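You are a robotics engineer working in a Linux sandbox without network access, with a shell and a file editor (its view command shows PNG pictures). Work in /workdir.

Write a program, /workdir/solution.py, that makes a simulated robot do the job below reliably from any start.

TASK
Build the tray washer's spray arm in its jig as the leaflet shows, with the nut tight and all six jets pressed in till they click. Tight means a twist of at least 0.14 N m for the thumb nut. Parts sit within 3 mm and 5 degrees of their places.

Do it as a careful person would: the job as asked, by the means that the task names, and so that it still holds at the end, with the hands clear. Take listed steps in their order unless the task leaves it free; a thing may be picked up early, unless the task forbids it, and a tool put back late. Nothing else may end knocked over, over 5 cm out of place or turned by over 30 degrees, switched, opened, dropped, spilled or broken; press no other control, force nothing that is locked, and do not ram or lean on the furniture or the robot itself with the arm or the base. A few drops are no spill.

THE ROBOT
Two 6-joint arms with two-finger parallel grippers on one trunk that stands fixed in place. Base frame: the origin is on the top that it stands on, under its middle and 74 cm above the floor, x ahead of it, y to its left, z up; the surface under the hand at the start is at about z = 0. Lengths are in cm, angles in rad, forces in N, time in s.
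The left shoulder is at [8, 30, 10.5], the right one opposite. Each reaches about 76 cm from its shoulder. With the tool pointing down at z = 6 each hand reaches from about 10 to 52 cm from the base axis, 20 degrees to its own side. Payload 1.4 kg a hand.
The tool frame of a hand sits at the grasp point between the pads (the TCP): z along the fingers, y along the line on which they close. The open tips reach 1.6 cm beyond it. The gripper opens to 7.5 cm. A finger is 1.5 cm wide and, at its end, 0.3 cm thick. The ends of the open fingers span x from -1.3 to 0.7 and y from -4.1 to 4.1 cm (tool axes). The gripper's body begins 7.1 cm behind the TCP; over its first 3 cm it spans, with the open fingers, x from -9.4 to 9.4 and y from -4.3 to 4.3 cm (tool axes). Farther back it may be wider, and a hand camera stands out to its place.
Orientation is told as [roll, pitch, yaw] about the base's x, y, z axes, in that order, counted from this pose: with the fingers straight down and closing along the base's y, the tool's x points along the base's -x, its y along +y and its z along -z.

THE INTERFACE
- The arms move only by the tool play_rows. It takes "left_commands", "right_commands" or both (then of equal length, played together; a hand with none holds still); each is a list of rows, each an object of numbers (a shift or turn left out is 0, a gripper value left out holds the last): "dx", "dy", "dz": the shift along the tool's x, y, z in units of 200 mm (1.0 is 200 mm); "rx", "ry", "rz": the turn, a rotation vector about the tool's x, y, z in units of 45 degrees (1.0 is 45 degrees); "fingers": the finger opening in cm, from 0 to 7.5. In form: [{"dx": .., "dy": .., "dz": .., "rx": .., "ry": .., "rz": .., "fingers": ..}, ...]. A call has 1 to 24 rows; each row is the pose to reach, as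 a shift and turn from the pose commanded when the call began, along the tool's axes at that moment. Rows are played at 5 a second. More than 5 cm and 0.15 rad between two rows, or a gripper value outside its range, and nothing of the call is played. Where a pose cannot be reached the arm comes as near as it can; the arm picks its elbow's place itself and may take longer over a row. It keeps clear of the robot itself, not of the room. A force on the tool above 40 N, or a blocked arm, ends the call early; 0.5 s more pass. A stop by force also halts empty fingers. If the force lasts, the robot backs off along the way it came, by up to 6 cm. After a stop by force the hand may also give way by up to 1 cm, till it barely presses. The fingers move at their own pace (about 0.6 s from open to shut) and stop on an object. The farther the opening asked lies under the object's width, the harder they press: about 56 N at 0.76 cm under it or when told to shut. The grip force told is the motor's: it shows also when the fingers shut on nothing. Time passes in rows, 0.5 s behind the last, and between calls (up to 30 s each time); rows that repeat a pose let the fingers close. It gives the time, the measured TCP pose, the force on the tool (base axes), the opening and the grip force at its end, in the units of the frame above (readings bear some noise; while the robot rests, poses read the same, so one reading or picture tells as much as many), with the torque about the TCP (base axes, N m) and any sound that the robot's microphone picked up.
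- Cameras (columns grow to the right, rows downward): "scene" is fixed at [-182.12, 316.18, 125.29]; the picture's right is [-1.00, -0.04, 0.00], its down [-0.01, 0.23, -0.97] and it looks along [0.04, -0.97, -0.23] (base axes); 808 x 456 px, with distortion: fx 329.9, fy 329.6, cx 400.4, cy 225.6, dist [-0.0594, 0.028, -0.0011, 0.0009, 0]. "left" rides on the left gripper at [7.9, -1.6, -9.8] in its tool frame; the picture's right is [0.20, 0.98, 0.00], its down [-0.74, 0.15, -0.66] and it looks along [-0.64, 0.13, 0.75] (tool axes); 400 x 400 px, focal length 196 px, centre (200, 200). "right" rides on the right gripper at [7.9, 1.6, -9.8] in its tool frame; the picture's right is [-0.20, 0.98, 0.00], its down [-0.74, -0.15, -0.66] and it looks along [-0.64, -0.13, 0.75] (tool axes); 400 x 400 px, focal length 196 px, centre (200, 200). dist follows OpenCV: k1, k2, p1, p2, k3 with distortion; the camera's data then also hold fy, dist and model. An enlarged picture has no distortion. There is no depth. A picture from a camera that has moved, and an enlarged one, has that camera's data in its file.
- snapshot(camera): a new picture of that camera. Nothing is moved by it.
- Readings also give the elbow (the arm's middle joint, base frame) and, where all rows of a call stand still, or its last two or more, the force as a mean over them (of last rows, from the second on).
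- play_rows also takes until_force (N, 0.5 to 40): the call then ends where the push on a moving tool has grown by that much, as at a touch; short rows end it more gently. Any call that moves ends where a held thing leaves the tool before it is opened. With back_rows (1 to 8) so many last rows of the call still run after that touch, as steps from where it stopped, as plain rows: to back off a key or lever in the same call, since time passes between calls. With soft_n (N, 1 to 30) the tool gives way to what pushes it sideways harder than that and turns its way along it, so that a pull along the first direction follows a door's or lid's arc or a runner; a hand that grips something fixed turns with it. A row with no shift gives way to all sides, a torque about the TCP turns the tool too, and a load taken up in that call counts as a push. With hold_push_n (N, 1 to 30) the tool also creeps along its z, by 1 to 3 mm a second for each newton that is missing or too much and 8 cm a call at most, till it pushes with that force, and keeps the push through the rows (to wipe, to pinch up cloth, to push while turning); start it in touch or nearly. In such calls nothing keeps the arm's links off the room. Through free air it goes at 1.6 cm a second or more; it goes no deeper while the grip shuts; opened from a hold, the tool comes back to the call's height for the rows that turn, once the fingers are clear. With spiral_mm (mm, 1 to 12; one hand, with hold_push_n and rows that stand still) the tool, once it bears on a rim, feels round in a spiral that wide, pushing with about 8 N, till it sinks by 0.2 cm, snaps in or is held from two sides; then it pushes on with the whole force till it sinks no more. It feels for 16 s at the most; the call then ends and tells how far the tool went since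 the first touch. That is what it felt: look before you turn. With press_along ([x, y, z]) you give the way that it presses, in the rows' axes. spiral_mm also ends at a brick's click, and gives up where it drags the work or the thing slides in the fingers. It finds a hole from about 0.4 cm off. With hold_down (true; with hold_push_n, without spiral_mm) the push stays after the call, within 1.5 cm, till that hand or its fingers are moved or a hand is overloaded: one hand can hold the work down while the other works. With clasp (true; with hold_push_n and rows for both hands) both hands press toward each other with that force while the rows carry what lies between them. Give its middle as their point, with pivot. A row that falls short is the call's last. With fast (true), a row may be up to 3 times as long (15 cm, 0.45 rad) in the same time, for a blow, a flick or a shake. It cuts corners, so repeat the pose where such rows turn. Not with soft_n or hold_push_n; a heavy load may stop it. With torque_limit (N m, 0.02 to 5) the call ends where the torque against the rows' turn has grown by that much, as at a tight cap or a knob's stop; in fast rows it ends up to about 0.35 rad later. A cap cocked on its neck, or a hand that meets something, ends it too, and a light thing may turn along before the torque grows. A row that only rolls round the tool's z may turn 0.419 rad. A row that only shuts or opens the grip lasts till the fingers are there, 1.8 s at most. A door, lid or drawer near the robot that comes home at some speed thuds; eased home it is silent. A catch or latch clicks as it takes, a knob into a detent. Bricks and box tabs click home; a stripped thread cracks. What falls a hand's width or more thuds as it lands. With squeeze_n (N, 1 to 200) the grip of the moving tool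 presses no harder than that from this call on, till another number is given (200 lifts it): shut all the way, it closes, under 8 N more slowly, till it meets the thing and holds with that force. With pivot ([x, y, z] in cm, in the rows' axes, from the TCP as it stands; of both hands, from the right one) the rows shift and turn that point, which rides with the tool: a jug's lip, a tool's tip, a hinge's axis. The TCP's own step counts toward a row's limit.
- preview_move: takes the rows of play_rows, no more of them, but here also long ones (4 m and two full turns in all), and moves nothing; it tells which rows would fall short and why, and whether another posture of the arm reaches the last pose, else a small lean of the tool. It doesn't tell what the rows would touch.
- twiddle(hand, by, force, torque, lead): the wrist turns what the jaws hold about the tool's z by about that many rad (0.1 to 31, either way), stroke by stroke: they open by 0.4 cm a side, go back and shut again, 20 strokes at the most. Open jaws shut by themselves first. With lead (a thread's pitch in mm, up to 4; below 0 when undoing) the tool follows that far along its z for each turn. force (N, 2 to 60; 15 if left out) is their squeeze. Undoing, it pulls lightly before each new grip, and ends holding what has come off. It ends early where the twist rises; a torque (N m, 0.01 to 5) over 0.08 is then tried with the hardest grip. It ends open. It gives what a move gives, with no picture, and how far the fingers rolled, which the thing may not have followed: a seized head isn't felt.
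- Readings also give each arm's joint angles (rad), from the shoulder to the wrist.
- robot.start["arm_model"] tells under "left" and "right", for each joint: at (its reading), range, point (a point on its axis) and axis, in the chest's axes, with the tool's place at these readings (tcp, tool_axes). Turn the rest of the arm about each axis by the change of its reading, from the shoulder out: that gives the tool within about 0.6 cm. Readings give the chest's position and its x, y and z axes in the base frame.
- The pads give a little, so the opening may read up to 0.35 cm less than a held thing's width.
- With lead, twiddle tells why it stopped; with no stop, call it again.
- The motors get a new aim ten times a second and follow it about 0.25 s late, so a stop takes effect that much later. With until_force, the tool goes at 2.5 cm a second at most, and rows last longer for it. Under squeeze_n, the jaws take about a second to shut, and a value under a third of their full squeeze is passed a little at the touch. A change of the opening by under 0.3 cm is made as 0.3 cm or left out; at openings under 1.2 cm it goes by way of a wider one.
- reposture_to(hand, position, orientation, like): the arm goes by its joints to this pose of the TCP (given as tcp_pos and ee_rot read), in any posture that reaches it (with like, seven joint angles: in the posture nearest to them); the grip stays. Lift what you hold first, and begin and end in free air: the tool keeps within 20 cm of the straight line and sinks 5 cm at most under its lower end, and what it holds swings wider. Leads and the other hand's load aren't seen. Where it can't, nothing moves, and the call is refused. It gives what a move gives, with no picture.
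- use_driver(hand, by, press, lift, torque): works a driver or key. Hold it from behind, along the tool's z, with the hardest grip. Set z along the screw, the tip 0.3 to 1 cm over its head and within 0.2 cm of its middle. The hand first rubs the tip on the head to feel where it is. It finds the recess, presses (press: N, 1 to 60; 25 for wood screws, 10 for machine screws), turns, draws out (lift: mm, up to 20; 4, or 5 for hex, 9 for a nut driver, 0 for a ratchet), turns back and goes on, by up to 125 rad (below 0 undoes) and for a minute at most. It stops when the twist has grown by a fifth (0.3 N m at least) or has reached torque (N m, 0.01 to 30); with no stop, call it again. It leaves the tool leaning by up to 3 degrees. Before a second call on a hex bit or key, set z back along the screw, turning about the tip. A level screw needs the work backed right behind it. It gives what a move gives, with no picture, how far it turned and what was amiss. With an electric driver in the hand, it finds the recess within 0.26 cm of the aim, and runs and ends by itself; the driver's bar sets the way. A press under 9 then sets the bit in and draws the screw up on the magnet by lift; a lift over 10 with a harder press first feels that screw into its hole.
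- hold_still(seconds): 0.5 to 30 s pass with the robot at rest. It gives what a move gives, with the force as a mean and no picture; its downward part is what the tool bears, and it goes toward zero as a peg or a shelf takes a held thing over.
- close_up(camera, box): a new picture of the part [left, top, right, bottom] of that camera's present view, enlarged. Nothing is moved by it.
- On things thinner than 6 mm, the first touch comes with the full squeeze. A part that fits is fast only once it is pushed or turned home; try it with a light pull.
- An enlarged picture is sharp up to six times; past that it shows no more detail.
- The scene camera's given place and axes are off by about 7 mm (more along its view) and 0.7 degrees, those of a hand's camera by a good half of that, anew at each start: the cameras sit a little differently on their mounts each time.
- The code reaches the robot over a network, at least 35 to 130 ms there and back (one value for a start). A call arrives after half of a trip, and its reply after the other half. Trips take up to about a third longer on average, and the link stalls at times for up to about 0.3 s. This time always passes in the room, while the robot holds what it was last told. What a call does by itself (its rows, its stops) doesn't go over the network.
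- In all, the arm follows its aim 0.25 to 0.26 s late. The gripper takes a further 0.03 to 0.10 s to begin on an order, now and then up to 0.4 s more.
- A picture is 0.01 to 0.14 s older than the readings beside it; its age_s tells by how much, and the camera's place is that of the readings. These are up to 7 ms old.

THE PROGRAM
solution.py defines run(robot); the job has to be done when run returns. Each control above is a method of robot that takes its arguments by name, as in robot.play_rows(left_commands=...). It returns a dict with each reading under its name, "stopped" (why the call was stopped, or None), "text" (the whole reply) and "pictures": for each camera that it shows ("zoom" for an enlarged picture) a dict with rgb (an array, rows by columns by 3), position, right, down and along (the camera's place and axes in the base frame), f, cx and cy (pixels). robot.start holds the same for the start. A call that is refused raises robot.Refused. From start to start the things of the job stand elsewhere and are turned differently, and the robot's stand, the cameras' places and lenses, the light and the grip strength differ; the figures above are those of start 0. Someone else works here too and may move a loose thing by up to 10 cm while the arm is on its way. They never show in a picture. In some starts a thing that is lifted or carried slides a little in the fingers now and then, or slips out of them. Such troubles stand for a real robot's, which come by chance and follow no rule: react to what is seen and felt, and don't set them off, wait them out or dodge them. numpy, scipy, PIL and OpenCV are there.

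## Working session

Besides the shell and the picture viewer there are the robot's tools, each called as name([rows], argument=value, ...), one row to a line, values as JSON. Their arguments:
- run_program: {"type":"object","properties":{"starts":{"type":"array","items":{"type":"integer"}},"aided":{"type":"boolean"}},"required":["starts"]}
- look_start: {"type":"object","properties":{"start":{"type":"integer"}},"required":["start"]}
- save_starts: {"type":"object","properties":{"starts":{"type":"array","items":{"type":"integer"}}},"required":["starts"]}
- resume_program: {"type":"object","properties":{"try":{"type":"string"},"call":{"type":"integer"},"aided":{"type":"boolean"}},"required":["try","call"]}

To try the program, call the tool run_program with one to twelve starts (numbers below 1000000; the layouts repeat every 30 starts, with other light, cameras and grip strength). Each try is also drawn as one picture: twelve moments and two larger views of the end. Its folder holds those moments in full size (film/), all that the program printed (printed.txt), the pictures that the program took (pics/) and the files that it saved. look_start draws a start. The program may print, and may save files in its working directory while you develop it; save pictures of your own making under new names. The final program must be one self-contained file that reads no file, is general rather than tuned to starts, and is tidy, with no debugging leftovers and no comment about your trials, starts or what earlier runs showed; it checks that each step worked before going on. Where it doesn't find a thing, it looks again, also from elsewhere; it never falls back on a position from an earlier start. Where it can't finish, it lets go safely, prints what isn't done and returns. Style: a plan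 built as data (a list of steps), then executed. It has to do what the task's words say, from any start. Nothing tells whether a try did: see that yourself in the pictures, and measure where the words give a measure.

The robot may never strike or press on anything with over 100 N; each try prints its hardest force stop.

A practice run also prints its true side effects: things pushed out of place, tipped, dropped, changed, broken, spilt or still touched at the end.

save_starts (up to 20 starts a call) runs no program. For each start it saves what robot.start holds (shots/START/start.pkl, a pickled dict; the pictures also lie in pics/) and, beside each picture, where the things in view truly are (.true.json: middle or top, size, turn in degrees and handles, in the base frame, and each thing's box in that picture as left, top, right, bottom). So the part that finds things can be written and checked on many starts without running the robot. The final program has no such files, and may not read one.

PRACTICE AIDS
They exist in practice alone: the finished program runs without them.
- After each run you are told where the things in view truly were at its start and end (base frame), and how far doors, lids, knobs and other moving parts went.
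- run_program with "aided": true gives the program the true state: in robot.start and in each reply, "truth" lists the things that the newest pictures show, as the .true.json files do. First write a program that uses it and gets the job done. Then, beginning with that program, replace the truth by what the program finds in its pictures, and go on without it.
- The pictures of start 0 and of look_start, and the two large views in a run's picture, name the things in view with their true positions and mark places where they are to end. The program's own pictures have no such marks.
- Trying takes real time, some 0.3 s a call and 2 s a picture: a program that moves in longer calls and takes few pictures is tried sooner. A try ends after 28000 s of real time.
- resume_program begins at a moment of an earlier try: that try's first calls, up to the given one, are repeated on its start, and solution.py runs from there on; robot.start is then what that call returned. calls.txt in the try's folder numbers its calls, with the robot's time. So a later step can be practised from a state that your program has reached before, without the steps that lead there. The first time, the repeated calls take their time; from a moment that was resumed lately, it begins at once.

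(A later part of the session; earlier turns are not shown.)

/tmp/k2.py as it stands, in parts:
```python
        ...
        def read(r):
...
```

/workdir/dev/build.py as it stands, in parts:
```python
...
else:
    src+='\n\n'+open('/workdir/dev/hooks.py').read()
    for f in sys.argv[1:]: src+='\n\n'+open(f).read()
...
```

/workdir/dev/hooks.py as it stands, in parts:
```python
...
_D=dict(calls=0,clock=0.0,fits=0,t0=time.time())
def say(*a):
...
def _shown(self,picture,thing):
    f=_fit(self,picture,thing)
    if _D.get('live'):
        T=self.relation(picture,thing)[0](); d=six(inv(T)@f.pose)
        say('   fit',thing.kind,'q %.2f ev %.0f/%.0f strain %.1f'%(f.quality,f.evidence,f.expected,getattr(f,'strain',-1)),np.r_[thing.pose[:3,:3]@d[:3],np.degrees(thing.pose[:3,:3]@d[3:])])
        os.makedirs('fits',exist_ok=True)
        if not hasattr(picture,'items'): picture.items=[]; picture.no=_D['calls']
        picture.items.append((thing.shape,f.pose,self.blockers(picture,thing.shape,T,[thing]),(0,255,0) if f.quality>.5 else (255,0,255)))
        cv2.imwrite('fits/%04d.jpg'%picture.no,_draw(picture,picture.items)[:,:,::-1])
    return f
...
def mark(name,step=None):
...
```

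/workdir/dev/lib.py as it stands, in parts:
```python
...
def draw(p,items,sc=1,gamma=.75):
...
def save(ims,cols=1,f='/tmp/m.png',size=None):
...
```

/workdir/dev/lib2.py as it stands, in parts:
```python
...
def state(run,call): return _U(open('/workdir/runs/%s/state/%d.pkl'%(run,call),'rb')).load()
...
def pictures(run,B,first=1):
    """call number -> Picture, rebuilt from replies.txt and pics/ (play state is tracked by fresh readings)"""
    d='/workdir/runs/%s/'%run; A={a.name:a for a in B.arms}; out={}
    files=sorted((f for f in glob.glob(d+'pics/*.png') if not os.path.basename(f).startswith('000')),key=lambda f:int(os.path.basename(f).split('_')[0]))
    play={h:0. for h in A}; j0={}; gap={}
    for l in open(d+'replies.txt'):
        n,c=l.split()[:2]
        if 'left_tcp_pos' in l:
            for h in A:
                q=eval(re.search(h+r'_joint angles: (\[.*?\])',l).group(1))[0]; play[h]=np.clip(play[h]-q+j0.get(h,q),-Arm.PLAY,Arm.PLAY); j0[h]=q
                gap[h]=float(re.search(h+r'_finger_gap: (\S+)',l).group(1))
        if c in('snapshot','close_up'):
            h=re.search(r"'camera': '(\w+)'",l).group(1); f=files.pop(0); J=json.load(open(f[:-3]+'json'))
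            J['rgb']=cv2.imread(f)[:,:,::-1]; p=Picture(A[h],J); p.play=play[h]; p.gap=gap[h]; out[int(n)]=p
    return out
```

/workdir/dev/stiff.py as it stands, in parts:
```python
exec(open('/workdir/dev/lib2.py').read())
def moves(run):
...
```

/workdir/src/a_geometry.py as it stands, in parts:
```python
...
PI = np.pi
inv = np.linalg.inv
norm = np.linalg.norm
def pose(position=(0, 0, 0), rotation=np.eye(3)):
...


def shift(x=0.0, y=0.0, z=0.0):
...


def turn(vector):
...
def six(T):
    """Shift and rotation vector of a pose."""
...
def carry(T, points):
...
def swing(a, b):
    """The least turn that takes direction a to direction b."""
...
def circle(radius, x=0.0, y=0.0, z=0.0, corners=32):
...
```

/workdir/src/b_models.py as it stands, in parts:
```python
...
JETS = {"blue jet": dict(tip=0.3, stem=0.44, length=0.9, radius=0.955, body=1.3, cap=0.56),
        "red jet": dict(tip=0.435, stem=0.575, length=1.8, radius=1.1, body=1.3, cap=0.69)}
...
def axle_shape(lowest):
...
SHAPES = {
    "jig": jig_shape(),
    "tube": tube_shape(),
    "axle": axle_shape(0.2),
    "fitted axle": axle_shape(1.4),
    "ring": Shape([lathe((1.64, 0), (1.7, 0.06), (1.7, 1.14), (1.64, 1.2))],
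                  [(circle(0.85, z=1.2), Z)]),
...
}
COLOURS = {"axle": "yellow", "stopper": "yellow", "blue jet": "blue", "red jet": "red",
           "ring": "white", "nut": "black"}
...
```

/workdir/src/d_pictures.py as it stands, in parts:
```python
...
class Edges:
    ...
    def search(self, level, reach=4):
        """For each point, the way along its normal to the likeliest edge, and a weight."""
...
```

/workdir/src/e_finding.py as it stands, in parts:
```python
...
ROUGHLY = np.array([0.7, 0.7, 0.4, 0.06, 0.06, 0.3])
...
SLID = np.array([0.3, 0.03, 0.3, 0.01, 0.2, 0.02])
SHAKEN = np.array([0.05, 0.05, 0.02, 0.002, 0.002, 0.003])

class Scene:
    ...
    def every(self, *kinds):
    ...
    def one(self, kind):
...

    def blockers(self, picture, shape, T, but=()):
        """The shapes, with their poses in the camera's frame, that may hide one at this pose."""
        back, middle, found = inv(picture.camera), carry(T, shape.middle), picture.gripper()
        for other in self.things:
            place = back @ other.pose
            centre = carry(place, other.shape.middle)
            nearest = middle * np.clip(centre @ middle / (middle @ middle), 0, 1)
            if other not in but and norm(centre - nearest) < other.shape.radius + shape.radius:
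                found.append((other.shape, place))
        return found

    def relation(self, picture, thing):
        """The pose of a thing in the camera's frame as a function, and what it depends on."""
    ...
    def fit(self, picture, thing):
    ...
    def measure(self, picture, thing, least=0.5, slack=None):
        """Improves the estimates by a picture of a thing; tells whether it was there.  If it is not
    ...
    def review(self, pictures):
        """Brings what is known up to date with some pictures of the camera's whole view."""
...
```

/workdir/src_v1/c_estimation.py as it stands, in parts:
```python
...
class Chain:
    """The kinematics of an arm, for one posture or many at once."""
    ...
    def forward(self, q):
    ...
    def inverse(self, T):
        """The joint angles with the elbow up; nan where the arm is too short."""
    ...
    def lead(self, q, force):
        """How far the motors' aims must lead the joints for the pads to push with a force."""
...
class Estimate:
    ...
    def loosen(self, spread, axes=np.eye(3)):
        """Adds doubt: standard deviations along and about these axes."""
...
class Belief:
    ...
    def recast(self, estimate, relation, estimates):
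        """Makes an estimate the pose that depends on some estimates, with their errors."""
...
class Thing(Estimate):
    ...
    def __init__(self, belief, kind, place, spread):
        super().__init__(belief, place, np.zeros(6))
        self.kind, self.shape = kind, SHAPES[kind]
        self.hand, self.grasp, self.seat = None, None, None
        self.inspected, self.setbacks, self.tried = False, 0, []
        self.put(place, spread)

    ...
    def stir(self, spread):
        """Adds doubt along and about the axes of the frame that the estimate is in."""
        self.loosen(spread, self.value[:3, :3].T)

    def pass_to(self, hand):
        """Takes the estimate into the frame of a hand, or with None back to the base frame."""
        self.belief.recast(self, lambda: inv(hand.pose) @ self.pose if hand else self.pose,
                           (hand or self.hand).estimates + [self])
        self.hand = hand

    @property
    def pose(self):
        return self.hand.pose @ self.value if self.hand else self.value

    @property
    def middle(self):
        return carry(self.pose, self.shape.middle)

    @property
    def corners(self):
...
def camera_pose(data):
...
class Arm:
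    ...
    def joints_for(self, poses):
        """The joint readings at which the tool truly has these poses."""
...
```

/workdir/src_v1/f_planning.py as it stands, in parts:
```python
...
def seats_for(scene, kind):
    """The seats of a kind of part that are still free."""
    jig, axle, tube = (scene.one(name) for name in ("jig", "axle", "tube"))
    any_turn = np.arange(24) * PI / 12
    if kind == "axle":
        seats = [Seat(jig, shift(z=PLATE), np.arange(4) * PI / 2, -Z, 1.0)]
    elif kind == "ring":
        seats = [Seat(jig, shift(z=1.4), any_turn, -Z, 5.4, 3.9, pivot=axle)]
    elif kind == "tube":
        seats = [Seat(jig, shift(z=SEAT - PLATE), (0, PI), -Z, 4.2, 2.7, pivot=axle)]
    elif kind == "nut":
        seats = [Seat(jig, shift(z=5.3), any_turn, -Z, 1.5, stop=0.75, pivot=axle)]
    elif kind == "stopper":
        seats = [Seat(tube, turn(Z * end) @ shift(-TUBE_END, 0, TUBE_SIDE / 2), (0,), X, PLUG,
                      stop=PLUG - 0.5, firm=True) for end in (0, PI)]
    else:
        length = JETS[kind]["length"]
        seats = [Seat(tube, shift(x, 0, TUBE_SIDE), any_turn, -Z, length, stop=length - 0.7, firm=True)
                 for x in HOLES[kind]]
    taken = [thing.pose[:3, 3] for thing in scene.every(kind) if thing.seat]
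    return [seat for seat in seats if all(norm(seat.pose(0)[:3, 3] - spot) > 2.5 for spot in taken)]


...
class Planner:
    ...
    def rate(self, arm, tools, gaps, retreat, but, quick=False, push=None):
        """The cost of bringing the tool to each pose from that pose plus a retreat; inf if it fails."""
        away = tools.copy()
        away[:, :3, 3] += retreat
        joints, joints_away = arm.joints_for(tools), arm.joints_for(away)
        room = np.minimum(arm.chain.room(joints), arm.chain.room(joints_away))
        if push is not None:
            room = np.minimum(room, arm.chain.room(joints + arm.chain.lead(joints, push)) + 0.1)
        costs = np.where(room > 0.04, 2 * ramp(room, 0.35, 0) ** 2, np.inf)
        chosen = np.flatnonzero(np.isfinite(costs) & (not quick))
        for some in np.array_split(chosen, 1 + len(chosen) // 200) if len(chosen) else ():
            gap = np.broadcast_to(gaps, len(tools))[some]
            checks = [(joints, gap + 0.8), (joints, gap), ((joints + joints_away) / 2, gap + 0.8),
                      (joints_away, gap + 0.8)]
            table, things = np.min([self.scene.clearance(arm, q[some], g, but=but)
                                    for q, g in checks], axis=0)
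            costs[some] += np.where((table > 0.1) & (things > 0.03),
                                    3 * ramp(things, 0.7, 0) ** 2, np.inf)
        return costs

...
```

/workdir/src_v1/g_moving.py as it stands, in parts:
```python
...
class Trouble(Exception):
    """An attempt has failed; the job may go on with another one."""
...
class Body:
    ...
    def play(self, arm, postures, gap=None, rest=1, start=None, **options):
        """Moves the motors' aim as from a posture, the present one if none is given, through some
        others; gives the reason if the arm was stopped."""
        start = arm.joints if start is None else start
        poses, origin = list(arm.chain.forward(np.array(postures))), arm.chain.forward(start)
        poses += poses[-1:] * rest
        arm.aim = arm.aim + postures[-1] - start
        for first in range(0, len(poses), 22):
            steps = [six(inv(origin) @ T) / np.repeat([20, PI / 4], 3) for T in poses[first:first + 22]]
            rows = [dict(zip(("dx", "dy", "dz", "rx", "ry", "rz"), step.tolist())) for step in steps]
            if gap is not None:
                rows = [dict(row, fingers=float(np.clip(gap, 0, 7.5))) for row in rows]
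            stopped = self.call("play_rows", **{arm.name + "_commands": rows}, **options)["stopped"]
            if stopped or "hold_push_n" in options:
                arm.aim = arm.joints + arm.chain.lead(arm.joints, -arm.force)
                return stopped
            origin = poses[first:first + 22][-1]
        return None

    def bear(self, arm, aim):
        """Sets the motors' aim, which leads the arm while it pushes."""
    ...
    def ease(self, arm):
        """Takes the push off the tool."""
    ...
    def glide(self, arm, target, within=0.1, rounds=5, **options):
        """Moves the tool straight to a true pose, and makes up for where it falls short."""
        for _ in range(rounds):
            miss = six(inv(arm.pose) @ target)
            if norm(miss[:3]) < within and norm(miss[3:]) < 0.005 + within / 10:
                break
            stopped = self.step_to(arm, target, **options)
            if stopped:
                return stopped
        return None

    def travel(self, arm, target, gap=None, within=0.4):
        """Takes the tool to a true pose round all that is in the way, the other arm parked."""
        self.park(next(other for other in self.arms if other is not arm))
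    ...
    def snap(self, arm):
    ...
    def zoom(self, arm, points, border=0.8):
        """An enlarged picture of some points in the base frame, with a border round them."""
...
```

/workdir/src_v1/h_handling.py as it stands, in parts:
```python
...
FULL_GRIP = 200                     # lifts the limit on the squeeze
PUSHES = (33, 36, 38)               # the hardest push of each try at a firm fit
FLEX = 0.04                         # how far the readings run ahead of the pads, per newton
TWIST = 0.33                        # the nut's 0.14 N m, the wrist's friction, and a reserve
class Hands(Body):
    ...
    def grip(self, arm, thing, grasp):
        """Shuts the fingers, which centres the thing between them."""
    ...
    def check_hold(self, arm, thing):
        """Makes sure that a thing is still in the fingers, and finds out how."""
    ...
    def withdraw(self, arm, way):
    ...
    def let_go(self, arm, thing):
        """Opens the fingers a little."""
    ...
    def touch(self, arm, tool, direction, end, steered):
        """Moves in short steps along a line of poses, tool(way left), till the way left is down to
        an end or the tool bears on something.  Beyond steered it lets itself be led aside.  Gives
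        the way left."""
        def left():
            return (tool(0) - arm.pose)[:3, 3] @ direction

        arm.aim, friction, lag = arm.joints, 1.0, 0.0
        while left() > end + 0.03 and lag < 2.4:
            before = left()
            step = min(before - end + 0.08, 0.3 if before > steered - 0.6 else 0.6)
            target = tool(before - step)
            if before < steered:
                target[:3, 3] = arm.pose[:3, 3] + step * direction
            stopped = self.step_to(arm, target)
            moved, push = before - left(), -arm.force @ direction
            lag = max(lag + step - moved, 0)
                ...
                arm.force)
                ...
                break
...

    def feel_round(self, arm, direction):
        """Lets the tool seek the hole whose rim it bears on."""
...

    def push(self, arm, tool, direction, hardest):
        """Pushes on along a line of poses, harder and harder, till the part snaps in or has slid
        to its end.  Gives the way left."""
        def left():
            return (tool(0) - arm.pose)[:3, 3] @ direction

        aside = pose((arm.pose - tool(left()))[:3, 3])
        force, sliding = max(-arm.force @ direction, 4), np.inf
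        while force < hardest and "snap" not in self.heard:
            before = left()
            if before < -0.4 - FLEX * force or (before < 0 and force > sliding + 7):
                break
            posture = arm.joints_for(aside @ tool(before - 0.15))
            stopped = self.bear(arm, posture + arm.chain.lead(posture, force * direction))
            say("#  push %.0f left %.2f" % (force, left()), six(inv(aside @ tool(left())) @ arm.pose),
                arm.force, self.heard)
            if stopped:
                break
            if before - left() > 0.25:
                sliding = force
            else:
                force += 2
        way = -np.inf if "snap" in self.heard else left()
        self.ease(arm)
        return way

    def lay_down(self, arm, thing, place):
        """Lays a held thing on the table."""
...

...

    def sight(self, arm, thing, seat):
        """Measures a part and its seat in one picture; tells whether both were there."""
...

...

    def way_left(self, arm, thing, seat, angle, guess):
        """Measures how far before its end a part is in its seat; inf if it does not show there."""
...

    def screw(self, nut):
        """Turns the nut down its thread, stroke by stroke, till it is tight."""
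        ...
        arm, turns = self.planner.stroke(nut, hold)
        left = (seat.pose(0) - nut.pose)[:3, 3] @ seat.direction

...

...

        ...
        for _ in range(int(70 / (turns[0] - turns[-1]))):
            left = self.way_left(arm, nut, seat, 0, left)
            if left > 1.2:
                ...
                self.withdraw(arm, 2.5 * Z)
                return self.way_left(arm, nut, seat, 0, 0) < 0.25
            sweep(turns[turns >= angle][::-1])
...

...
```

```bash
cd /workdir
python - <<'EOF'
import re
s=open('dev/lib2.py').read()
s=s.replace("play={h:0. for h in A}; j0={}; gap={}","play={h:0. for h in A}; j0={}; gap={}; jt={}")
s=s.replace("                gap[h]=float(","                g=lambda k: eval(re.search(h+'_'+k+r': (\\[.*?\\])',l).group(1)); r,p_,y=g('ee_rot'); jt[h]=A[h].chain.inverse(pose(g('tcp_pos'))@turn(Z*y)@turn(Y*p_)@turn(X*r)@turn(Y*PI)); co=np.array(g('joint angles'))[Chain.USED]\n                if not abs(jt[h]-co).max()<.03: jt[h]=co\n                gap[h]=float(")
s=s.replace("p.gap=gap[h];","p.gap=gap[h]; p.joints=jt[h]; p.told=camera_pose(J);")
open('dev/lib2.py','w').write(s)
EOF
cat > /tmp/t1.py <<'EOF'
exec(open('/workdir/dev/lib2.py').read())
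for run in ('031_start5','031_start0'):
    B=state(run,sorted(int(f[:-4]) for f in os.listdir('runs/%s/state'%run))[3]); P=pictures(run,B)
    for h in ('left','right'):
        D=[]
        for n,p in P.items():
            if p.arm.name==h:
                C=p.arm.chain.forward(p.joints)@p.arm.told_mount
                D.append(np.r_[n,p.told[:3,3]-C[:3,3],np.degrees(six(inv(C)@p.told)[3:])])
        D=np.array(D); print(run,h,len(D),'sd',D[:,1:].std(0),'rot>0.1:',[(int(d[0]),round(norm(d[4:]),2)) for d in D if norm(d[4:])>0.12][:12])
EOF
python /tmp/t1.py
```

```text
031_start5 left 110 sd [0.03 0.03 0.03 0.08 0.05 0.06] rot>0.1: [(10, np.float64(0.12)), (12, np.float64(0.14)), (16, np.float64(0.23)), (18, np.float64(0.14)), (20, np.float64(0.17)), (24, np.float64(0.15)), (88, np.float64(0.14)), (653, np.float64(0.18)), (658, np.float64(0.26)), (662, np.float64(0.19)), (667, np.float64(0.13)), (687, np.float64(0.25))]
031_start5 right 171 sd [0.14 0.11 0.03 0.07 0.05 0.05] rot>0.1: [(35, np.float64(0.14)), (36, np.float64(0.14)), (38, np.float64(0.13)), (42, np.float64(0.14)), (44, np.float64(0.19)), (46, np.float64(0.18)), (48, np.float64(0.15)), (96, np.float64(0.13)), (101, np.float64(0.14)), (106, np.float64(0.18)), (112, np.float64(0.15)), (114, np.float64(0.17))]
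031_start0 left 199 sd [0.02 0.02 0.02 0.05 0.05 0.05] rot>0.1: [(7, np.float64(0.16)), (8, np.float64(0.16)), (10, np.float64(0.14)), (24, np.float64(0.15)), (125, np.float64(0.14)), (126, np.float64(0.14)), (127, np.float64(0.14)), (176, np.float64(0.13)), (251, np.float64(0.15)), (275, np.float64(0.14)), (278, np.float64(0.14)), (281, np.float64(0.15))]
031_start0 right 43 sd [0.1  0.05 0.03 0.05 0.03 0.04] rot>0.1: [(40, np.float64(0.14)), (42, np.float64(0.15)), (44, np.float64(0.19)), (50, np.float64(0.14)), (216, np.float64(0.12)), (229, np.float64(0.12)), (453, np.float64(0.13)), (459, np.float64(0.16)), (462, np.float64(0.14))]
```

```bash
cd /workdir && cat > dev/ed.py <<'EOF'
def sub(f,a,b):
    s=open('/workdir/src/'+f).read(); assert s.count(a)==1,(f,s.count(a),a); open('/workdir/src/'+f,'w').write(s.replace(a,b))
def cut(f,a,z,b):
    """replace from marker a up to (not including) marker z"""
    s=open('/workdir/src/'+f).read(); assert s.count(a)==1,(f,s.count(a),a); i=s.index(a); j=s.index(z,i+1) if z else len(s)
    open('/workdir/src/'+f,'w').write(s[:i]+b+s[j:])
EOF
python - <<'EOF'
exec(open('/workdir/dev/ed.py').read())
sub('c_estimation.py','self.hand, self.grasp, self.seat = None, None, None','self.hand, self.grasp, self.seat, self.angle = None, None, None, 0.0')
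sub('e_finding.py','SHAKEN = np.array([0.05, 0.05, 0.02, 0.002, 0.002, 0.003])','SEATED = np.array([0.05, 0.05, 0.02, 0.002, 0.002, 0.003])')
sub('e_finding.py','''    def blockers(self, picture''','''    def settle(self):
        """Takes the axle and the tube, once fitted, to lie anywhere within their seats' play."""
        for thing in self.every("axle") + self.every("tube"):
            if thing.seat:
                self.belief.recast(thing, lambda: thing.seat.pose(thing.angle), thing.seat.things)
                thing.stir(SEATED)

    def blockers(self, picture''')
sub('f_planning.py','(table > 0.1)','(table > -0.05)')
sub('g_moving.py','''            if stopped or "hold_push_n" in options:
                arm.aim = arm.joints + arm.chain.lead(arm.joints, -arm.force)
''','''            if stopped:
                arm.aim = arm.joints
''')
sub('g_moving.py','''            if stopped:
                return stopped
        return None

    def travel''','''            if stopped:
                return stopped
        arm.aim = arm.joints
        return None

    def travel''')
F='h_handling.py'
sub(F,'''PUSHES = (33, 36, 38)               # the hardest push of each try at a firm fit
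''','''PROBE = 23                          # the push that tells a hole from its rim
PUSHES = (33, 36, 38)               # the hardest push of each try at a firm fit
HOPS = np.vstack([np.zeros(3), circle(0.22, corners=6), circle(0.42, corners=9)])
''')
sub(F,'arm.aim, friction, lag = arm.joints, 1.0, 0.0','friction, lag = 1.0, 0.0')
cut(F,'    def feel_round','    def lay_down','''    def push(self, arm, tool, direction, hardest):
        """Pushes on along a line of poses, harder and harder, till the part snaps in or has slid
        to its end.  Gives the way left."""
        def left():
            return (tool(0) - arm.pose)[:3, 3] @ direction

        force, sliding = max(-arm.force @ direction, 5), np.inf
        while force < hardest + 1 and "snap" not in self.heard:
            before = left()
            if before < -0.4 - FLEX * force or (before < 0 and force > sliding + 7):
                break
            posture = arm.joints_for(tool(before - 0.15))
            stopped = self.bear(arm, posture + arm.chain.lead(posture, force * direction))
            say("#  push %.0f left %.2f" % (force, left()), six(inv(tool(left())) @ arm.pose),
                arm.force, self.heard)
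            if stopped:
                break
            if before - left() > 0.25:
                sliding = force
            else:
                force += 2
        self.ease(arm)
        say("# eased %.2f" % left(), arm.force)
        return -np.inf if "snap" in self.heard else left()

''')
cut(F,'    def sight','    def way_left','''    def sight(self, arm, thing, seat, reach=2.2):
        """Measures a part and its seat in one picture; tells whether both were there."""
        spots = [seat.pose(0, before)[:3, 3] + seat.base.pose[:3, :3] @ side
                 for before in (0, seat.mouth) for side in (reach * X, -reach * X, 2.2 * Y, -2.2 * Y)]
        picture = self.zoom(arm, np.vstack(spots + [thing.pose[:3, 3]]), 0.3)
        found = [self.scene.measure(picture, other) for other in seat.things]
        return self.scene.measure(picture, thing, slack=SLID if thing.hand else None) and any(found)

    def line_up(self, arm, thing, seat, tool):
        """Brings a held part in line with its seat, just short of it."""
        for before in (0.9, 0.6, 0.4, 0.3, 0.3, 0.3):
            thing.stir(0.06 * SLID)
            if not self.sight(arm, thing, seat, 6.2 if before > 0.5 else 2.2) and before < 0.5:
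                raise Trouble(f"the {thing.kind} and its seat do not show")
            miss = norm(np.cross((tool(0) - arm.pose)[:3, 3], seat.direction))
            say("# miss", miss)
            if before < 0.35 and miss < 0.07:
                break
            self.glide(arm, tool(seat.clear + before), 0.05, rounds=2)
        mark("aimed")

    def enter(self, arm, thing, seat, tool):
        """Starts a part into its seat; where it meets the rim, it tries a little to each side.
        Gives the line of poses that has led in."""
        def line(before):
            return pose(aside) @ tool(before)

        direction, entered = seat.direction, min(seat.stop + 0.25, seat.mouth - 0.3)
        self.heard, left = "", seat.clear
        for aside in carry(swing(Z, direction), HOPS if thing.setbacks else HOPS[:7]):
            if aside.any():
                say("# hop", aside)
                self.glide(arm, line(left + 0.45), 0.05, rounds=3)
            left = self.touch(arm, line, direction, seat.stop - 0.4, seat.mouth - 0.1)
            if seat.firm:
                hardest = PUSHES[0] if left < entered or thing.setbacks else PROBE
                if self.push(arm, line, direction, hardest) < left - 0.25:
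                    return line
            elif left < entered:
                return line
            self.ease(arm)
        raise Trouble(f"the {thing.kind} does not go in")

    def hangs_back(self, arm, thing, seat):
        """Whether a picture shows that a part has given way in the fingers instead of going in."""
        thing.stir(SLID)
        return self.sight(arm, thing, seat) and seat.way_left(thing) > seat.mouth - 0.15

    def insert(self, arm, thing, seat, angle):
        """Brings a held part home into its seat, lets it go and checks how it sits."""
        def tool(before):
            return seat.pose(angle, before) @ inv(thing.value)

        self.travel(arm, tool(seat.clear + 1.3))
        arm.way_out, thing.angle = arm.pose, angle
        self.check_hold(arm, thing)
        self.scene.settle()
        self.scene.review([self.snap(arm)])
        self.line_up(arm, thing, seat, tool)
        line = self.enter(arm, thing, seat, tool)
        for hardest in PUSHES:
            if seat.firm and seat.way_left(thing) > 0 and (
                    self.push(arm, line, seat.direction, hardest) > seat.mouth - 1.2
                    and self.hangs_back(arm, thing, seat)):
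                raise Trouble(f"the {thing.kind} is stuck before its seat")
            self.let_go(arm, thing)
            self.withdraw(arm, 2.5 * Z)
            left = self.check_seat(arm, thing, seat, 0 if seat.firm else seat.stop)
            home = "snap" in self.heard if thing.kind in JETS else left < seat.limit
            if home or not seat.firm or left > seat.mouth or hardest == PUSHES[-1]:
                break
            arm.way_out = arm.pose
            self.glide(arm, thing.pose @ thing.grasp.held, 0.1, until_force=20)
            self.grip(arm, thing, thing.grasp)
        if not home and left >= seat.limit:
            thing.stir(ROUGHLY)
            raise Trouble(f"the {thing.kind} does not sit as it should")
        if not home:
            print(f"A {thing.kind} is pressed in all the way, but no click was heard.")
        thing.seat = seat
        thing.shape = SHAPES.get("fitted " + thing.kind, thing.shape)

''')
cut(F,'    def way_left','    def screw','''    def check_seat(self, arm, thing, seat, guess):
        """Measures how far before its end a part is in its seat; inf if it does not show there."""
        self.scene.settle()
        for retry in (False, True):
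            if retry:
                self.glide(arm, shift(z=1.5) @ arm.pose, 0.5, rounds=1)
            self.scene.belief.recast(thing, lambda: seat.pose(thing.angle, guess), seat.things)
            thing.loosen(np.r_[np.where(seat.way, 0.2 + retry, 0.05), 0.01, 0.01,
                               0.03 / thing.shape.radius])
            if self.sight(arm, thing, seat):
                say("# seated", six(inv(seat.pose(thing.angle)) @ thing.pose))
                return seat.way_left(thing)
        return np.inf

''')
sub(F,'left = (seat.pose(0) - nut.pose)[:3, 3] @ seat.direction','left = seat.way_left(nut)')
sub(F,'self.way_left(arm, nut, seat, 0, left)','self.check_seat(arm, nut, seat, left)')
sub(F,'self.way_left(arm, nut, seat, 0, 0)','self.check_seat(arm, nut, seat, 0)')
sub('f_planning.py','''    @property
    def things(self):''','''    def way_left(self, thing):
        return (self.pose(0) - thing.pose)[:3, 3] @ self.direction

    @property
    def things(self):''')
EOF
sed -n '/def insert/,/def check_seat/p' src/h_handling.py | head -5 >/dev/null; python dev/build.py
```

```text
2263 lines
```

```bash
cd /workdir && python - <<'EOF'
exec(open('/workdir/dev/ed.py').read())
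F='h_handling.py'
sub(F,'''            if seat.firm and seat.way_left(thing) > 0 and (
                    self.push(arm, line, seat.direction, hardest) > seat.mouth - 1.2
                    and self.hangs_back(arm, thing, seat)):
''','''            if (seat.firm and self.push(arm, line, seat.direction, hardest) > seat.mouth - 1.2
                    and self.hangs_back(arm, thing, seat)):
''')
sub(F,'''        thing.shape = SHAPES.get("fitted " + thing.kind, thing.shape)
''','')
sub(F,'''        self.scene.settle()
        for retry in (False, True):''','''        self.scene.settle()
        thing.shape = FITTED.get(thing.kind, thing.shape)
        for retry in (False, True):''')
sub('b_models.py','''    "fitted axle": axle_shape(1.4),
''','')
sub('b_models.py','''COLOURS = {''','''FITTED = {"axle": axle_shape(1.4)}  # shapes of which less shows once they are in their seat
COLOURS = {''')
EOF
cat > /tmp/t2.py <<'EOF'
exec(open('/workdir/dev/lib2.py').read())
run='031_start5'; S=sorted(int(f[:-4]) for f in os.listdir('runs/%s/state'%run)); print(S)
c=min(S,key=lambda s:abs(s-988)); B=state(run,c); P=pictures(run,B); ims=[]
th=[t for t in B.scene.things if t.hand][0]; print(c,th.kind,[n for n in P if 960<n<1020])
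for n in [n for n in P if 965<n<=c][-4:]:
    p=P[n]; items=[]
    for t in (B.scene.one('tube'),th):
        if t is th: t.stir(SLID)
        f=B.scene.fit(p,t); T=B.scene.relation(p,t)[0](); d=six(inv(T)@f.pose); print(n,t.kind,'%.2f'%f.quality,d[:3],np.degrees(d[3:]))
        items.append((t.shape,f.pose,B.scene.blockers(p,t.shape,T,[t])))
    ims.append(draw(p,items))
save(ims,2)
EOF
python dev/build.py && python /tmp/t2.py
```

```text
2262 lines
[0, 56, 88, 125, 157, 169, 207, 229, 270, 304, 371, 388, 426, 443, 545, 615, 645, 720, 744, 802, 818, 855, 877, 911, 936, 1001, 1032]
1001 blue jet [968, 972, 975, 980, 983, 987, 988, 989, 992, 995, 998, 1001, 1013, 1014, 1015, 1018]
992 tube 0.98 [ 0.04 -0.13  0.06] [-0.04 -0.08 -0.04]
992 blue jet 0.84 [ 0.01  0.02 -0.29] [ 0.48  0.93 -0.2 ]
995 tube 0.97 [ 0.04 -0.15  0.06] [-0.04 -0.07 -0.03]
995 blue jet 0.88 [ 0.01  0.02 -0.32] [ 0.4   1.06 -0.27]
998 tube 0.98 [ 0.04 -0.14  0.06] [-0.04 -0.03  0.08]
998 blue jet 0.96 [ 0.    0.02 -0.12] [ 0.25  0.46 -0.39]
1001 tube 0.97 [ 0.04 -0.18  0.04] [-0.01 -0.07  0.05]
1001 blue jet 0.92 [ 0.    0.01 -0.16] [ 0.32  0.7  -0.74]
```

View /tmp/m.png

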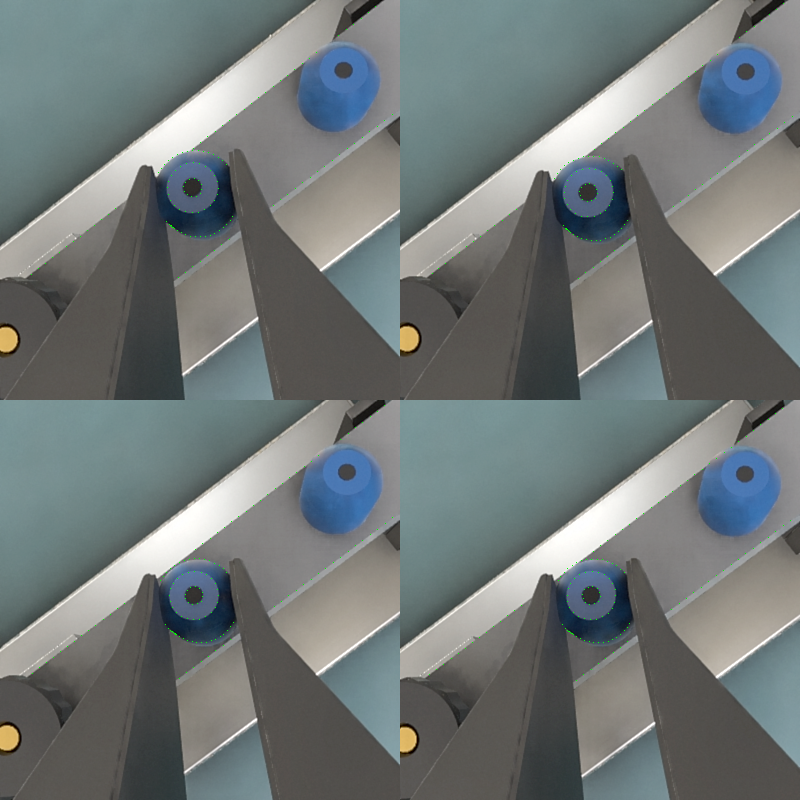

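```bash
cd /workdir && python - <<'EOF'
exec(open('/workdir/dev/ed.py').read())
cut('e_finding.py','    def settle','    def blockers','''    def fitted(self, *kinds):
        return [thing for kind in kinds for thing in self.every(kind) if thing.seat]

    def settle(self):
        """Takes the fitted parts to lie anywhere within the play of their seats."""
        for thing in self.fitted("axle", "ring", "tube", "nut", *JETS):
            self.belief.recast(thing, lambda: thing.seat.pose(thing.angle), thing.seat.things)
            thing.stir(SEATED * (1 if thing.kind in ("axle", "tube") else 0.6))

''')
sub('h_handling.py','''        found = [self.scene.measure(picture, other) for other in seat.things]
''','''        others = seat.things + [t for t in self.scene.fitted("nut", *JETS) if t is not thing]
        found = [self.scene.measure(picture, other) for other in others]
''')
sub('f_planning.py','for thing in scene.every(kind) if thing.seat]','for thing in scene.fitted(kind)]')
s=open('dev/hooks.py').read()
s=s.replace("    if _D.get('live'):\n","    if _D.get('live') and f.expected>=30:\n")
open('dev/hooks.py','w').write(s)
EOF
python dev/build.py
```

```text
2265 lines
```

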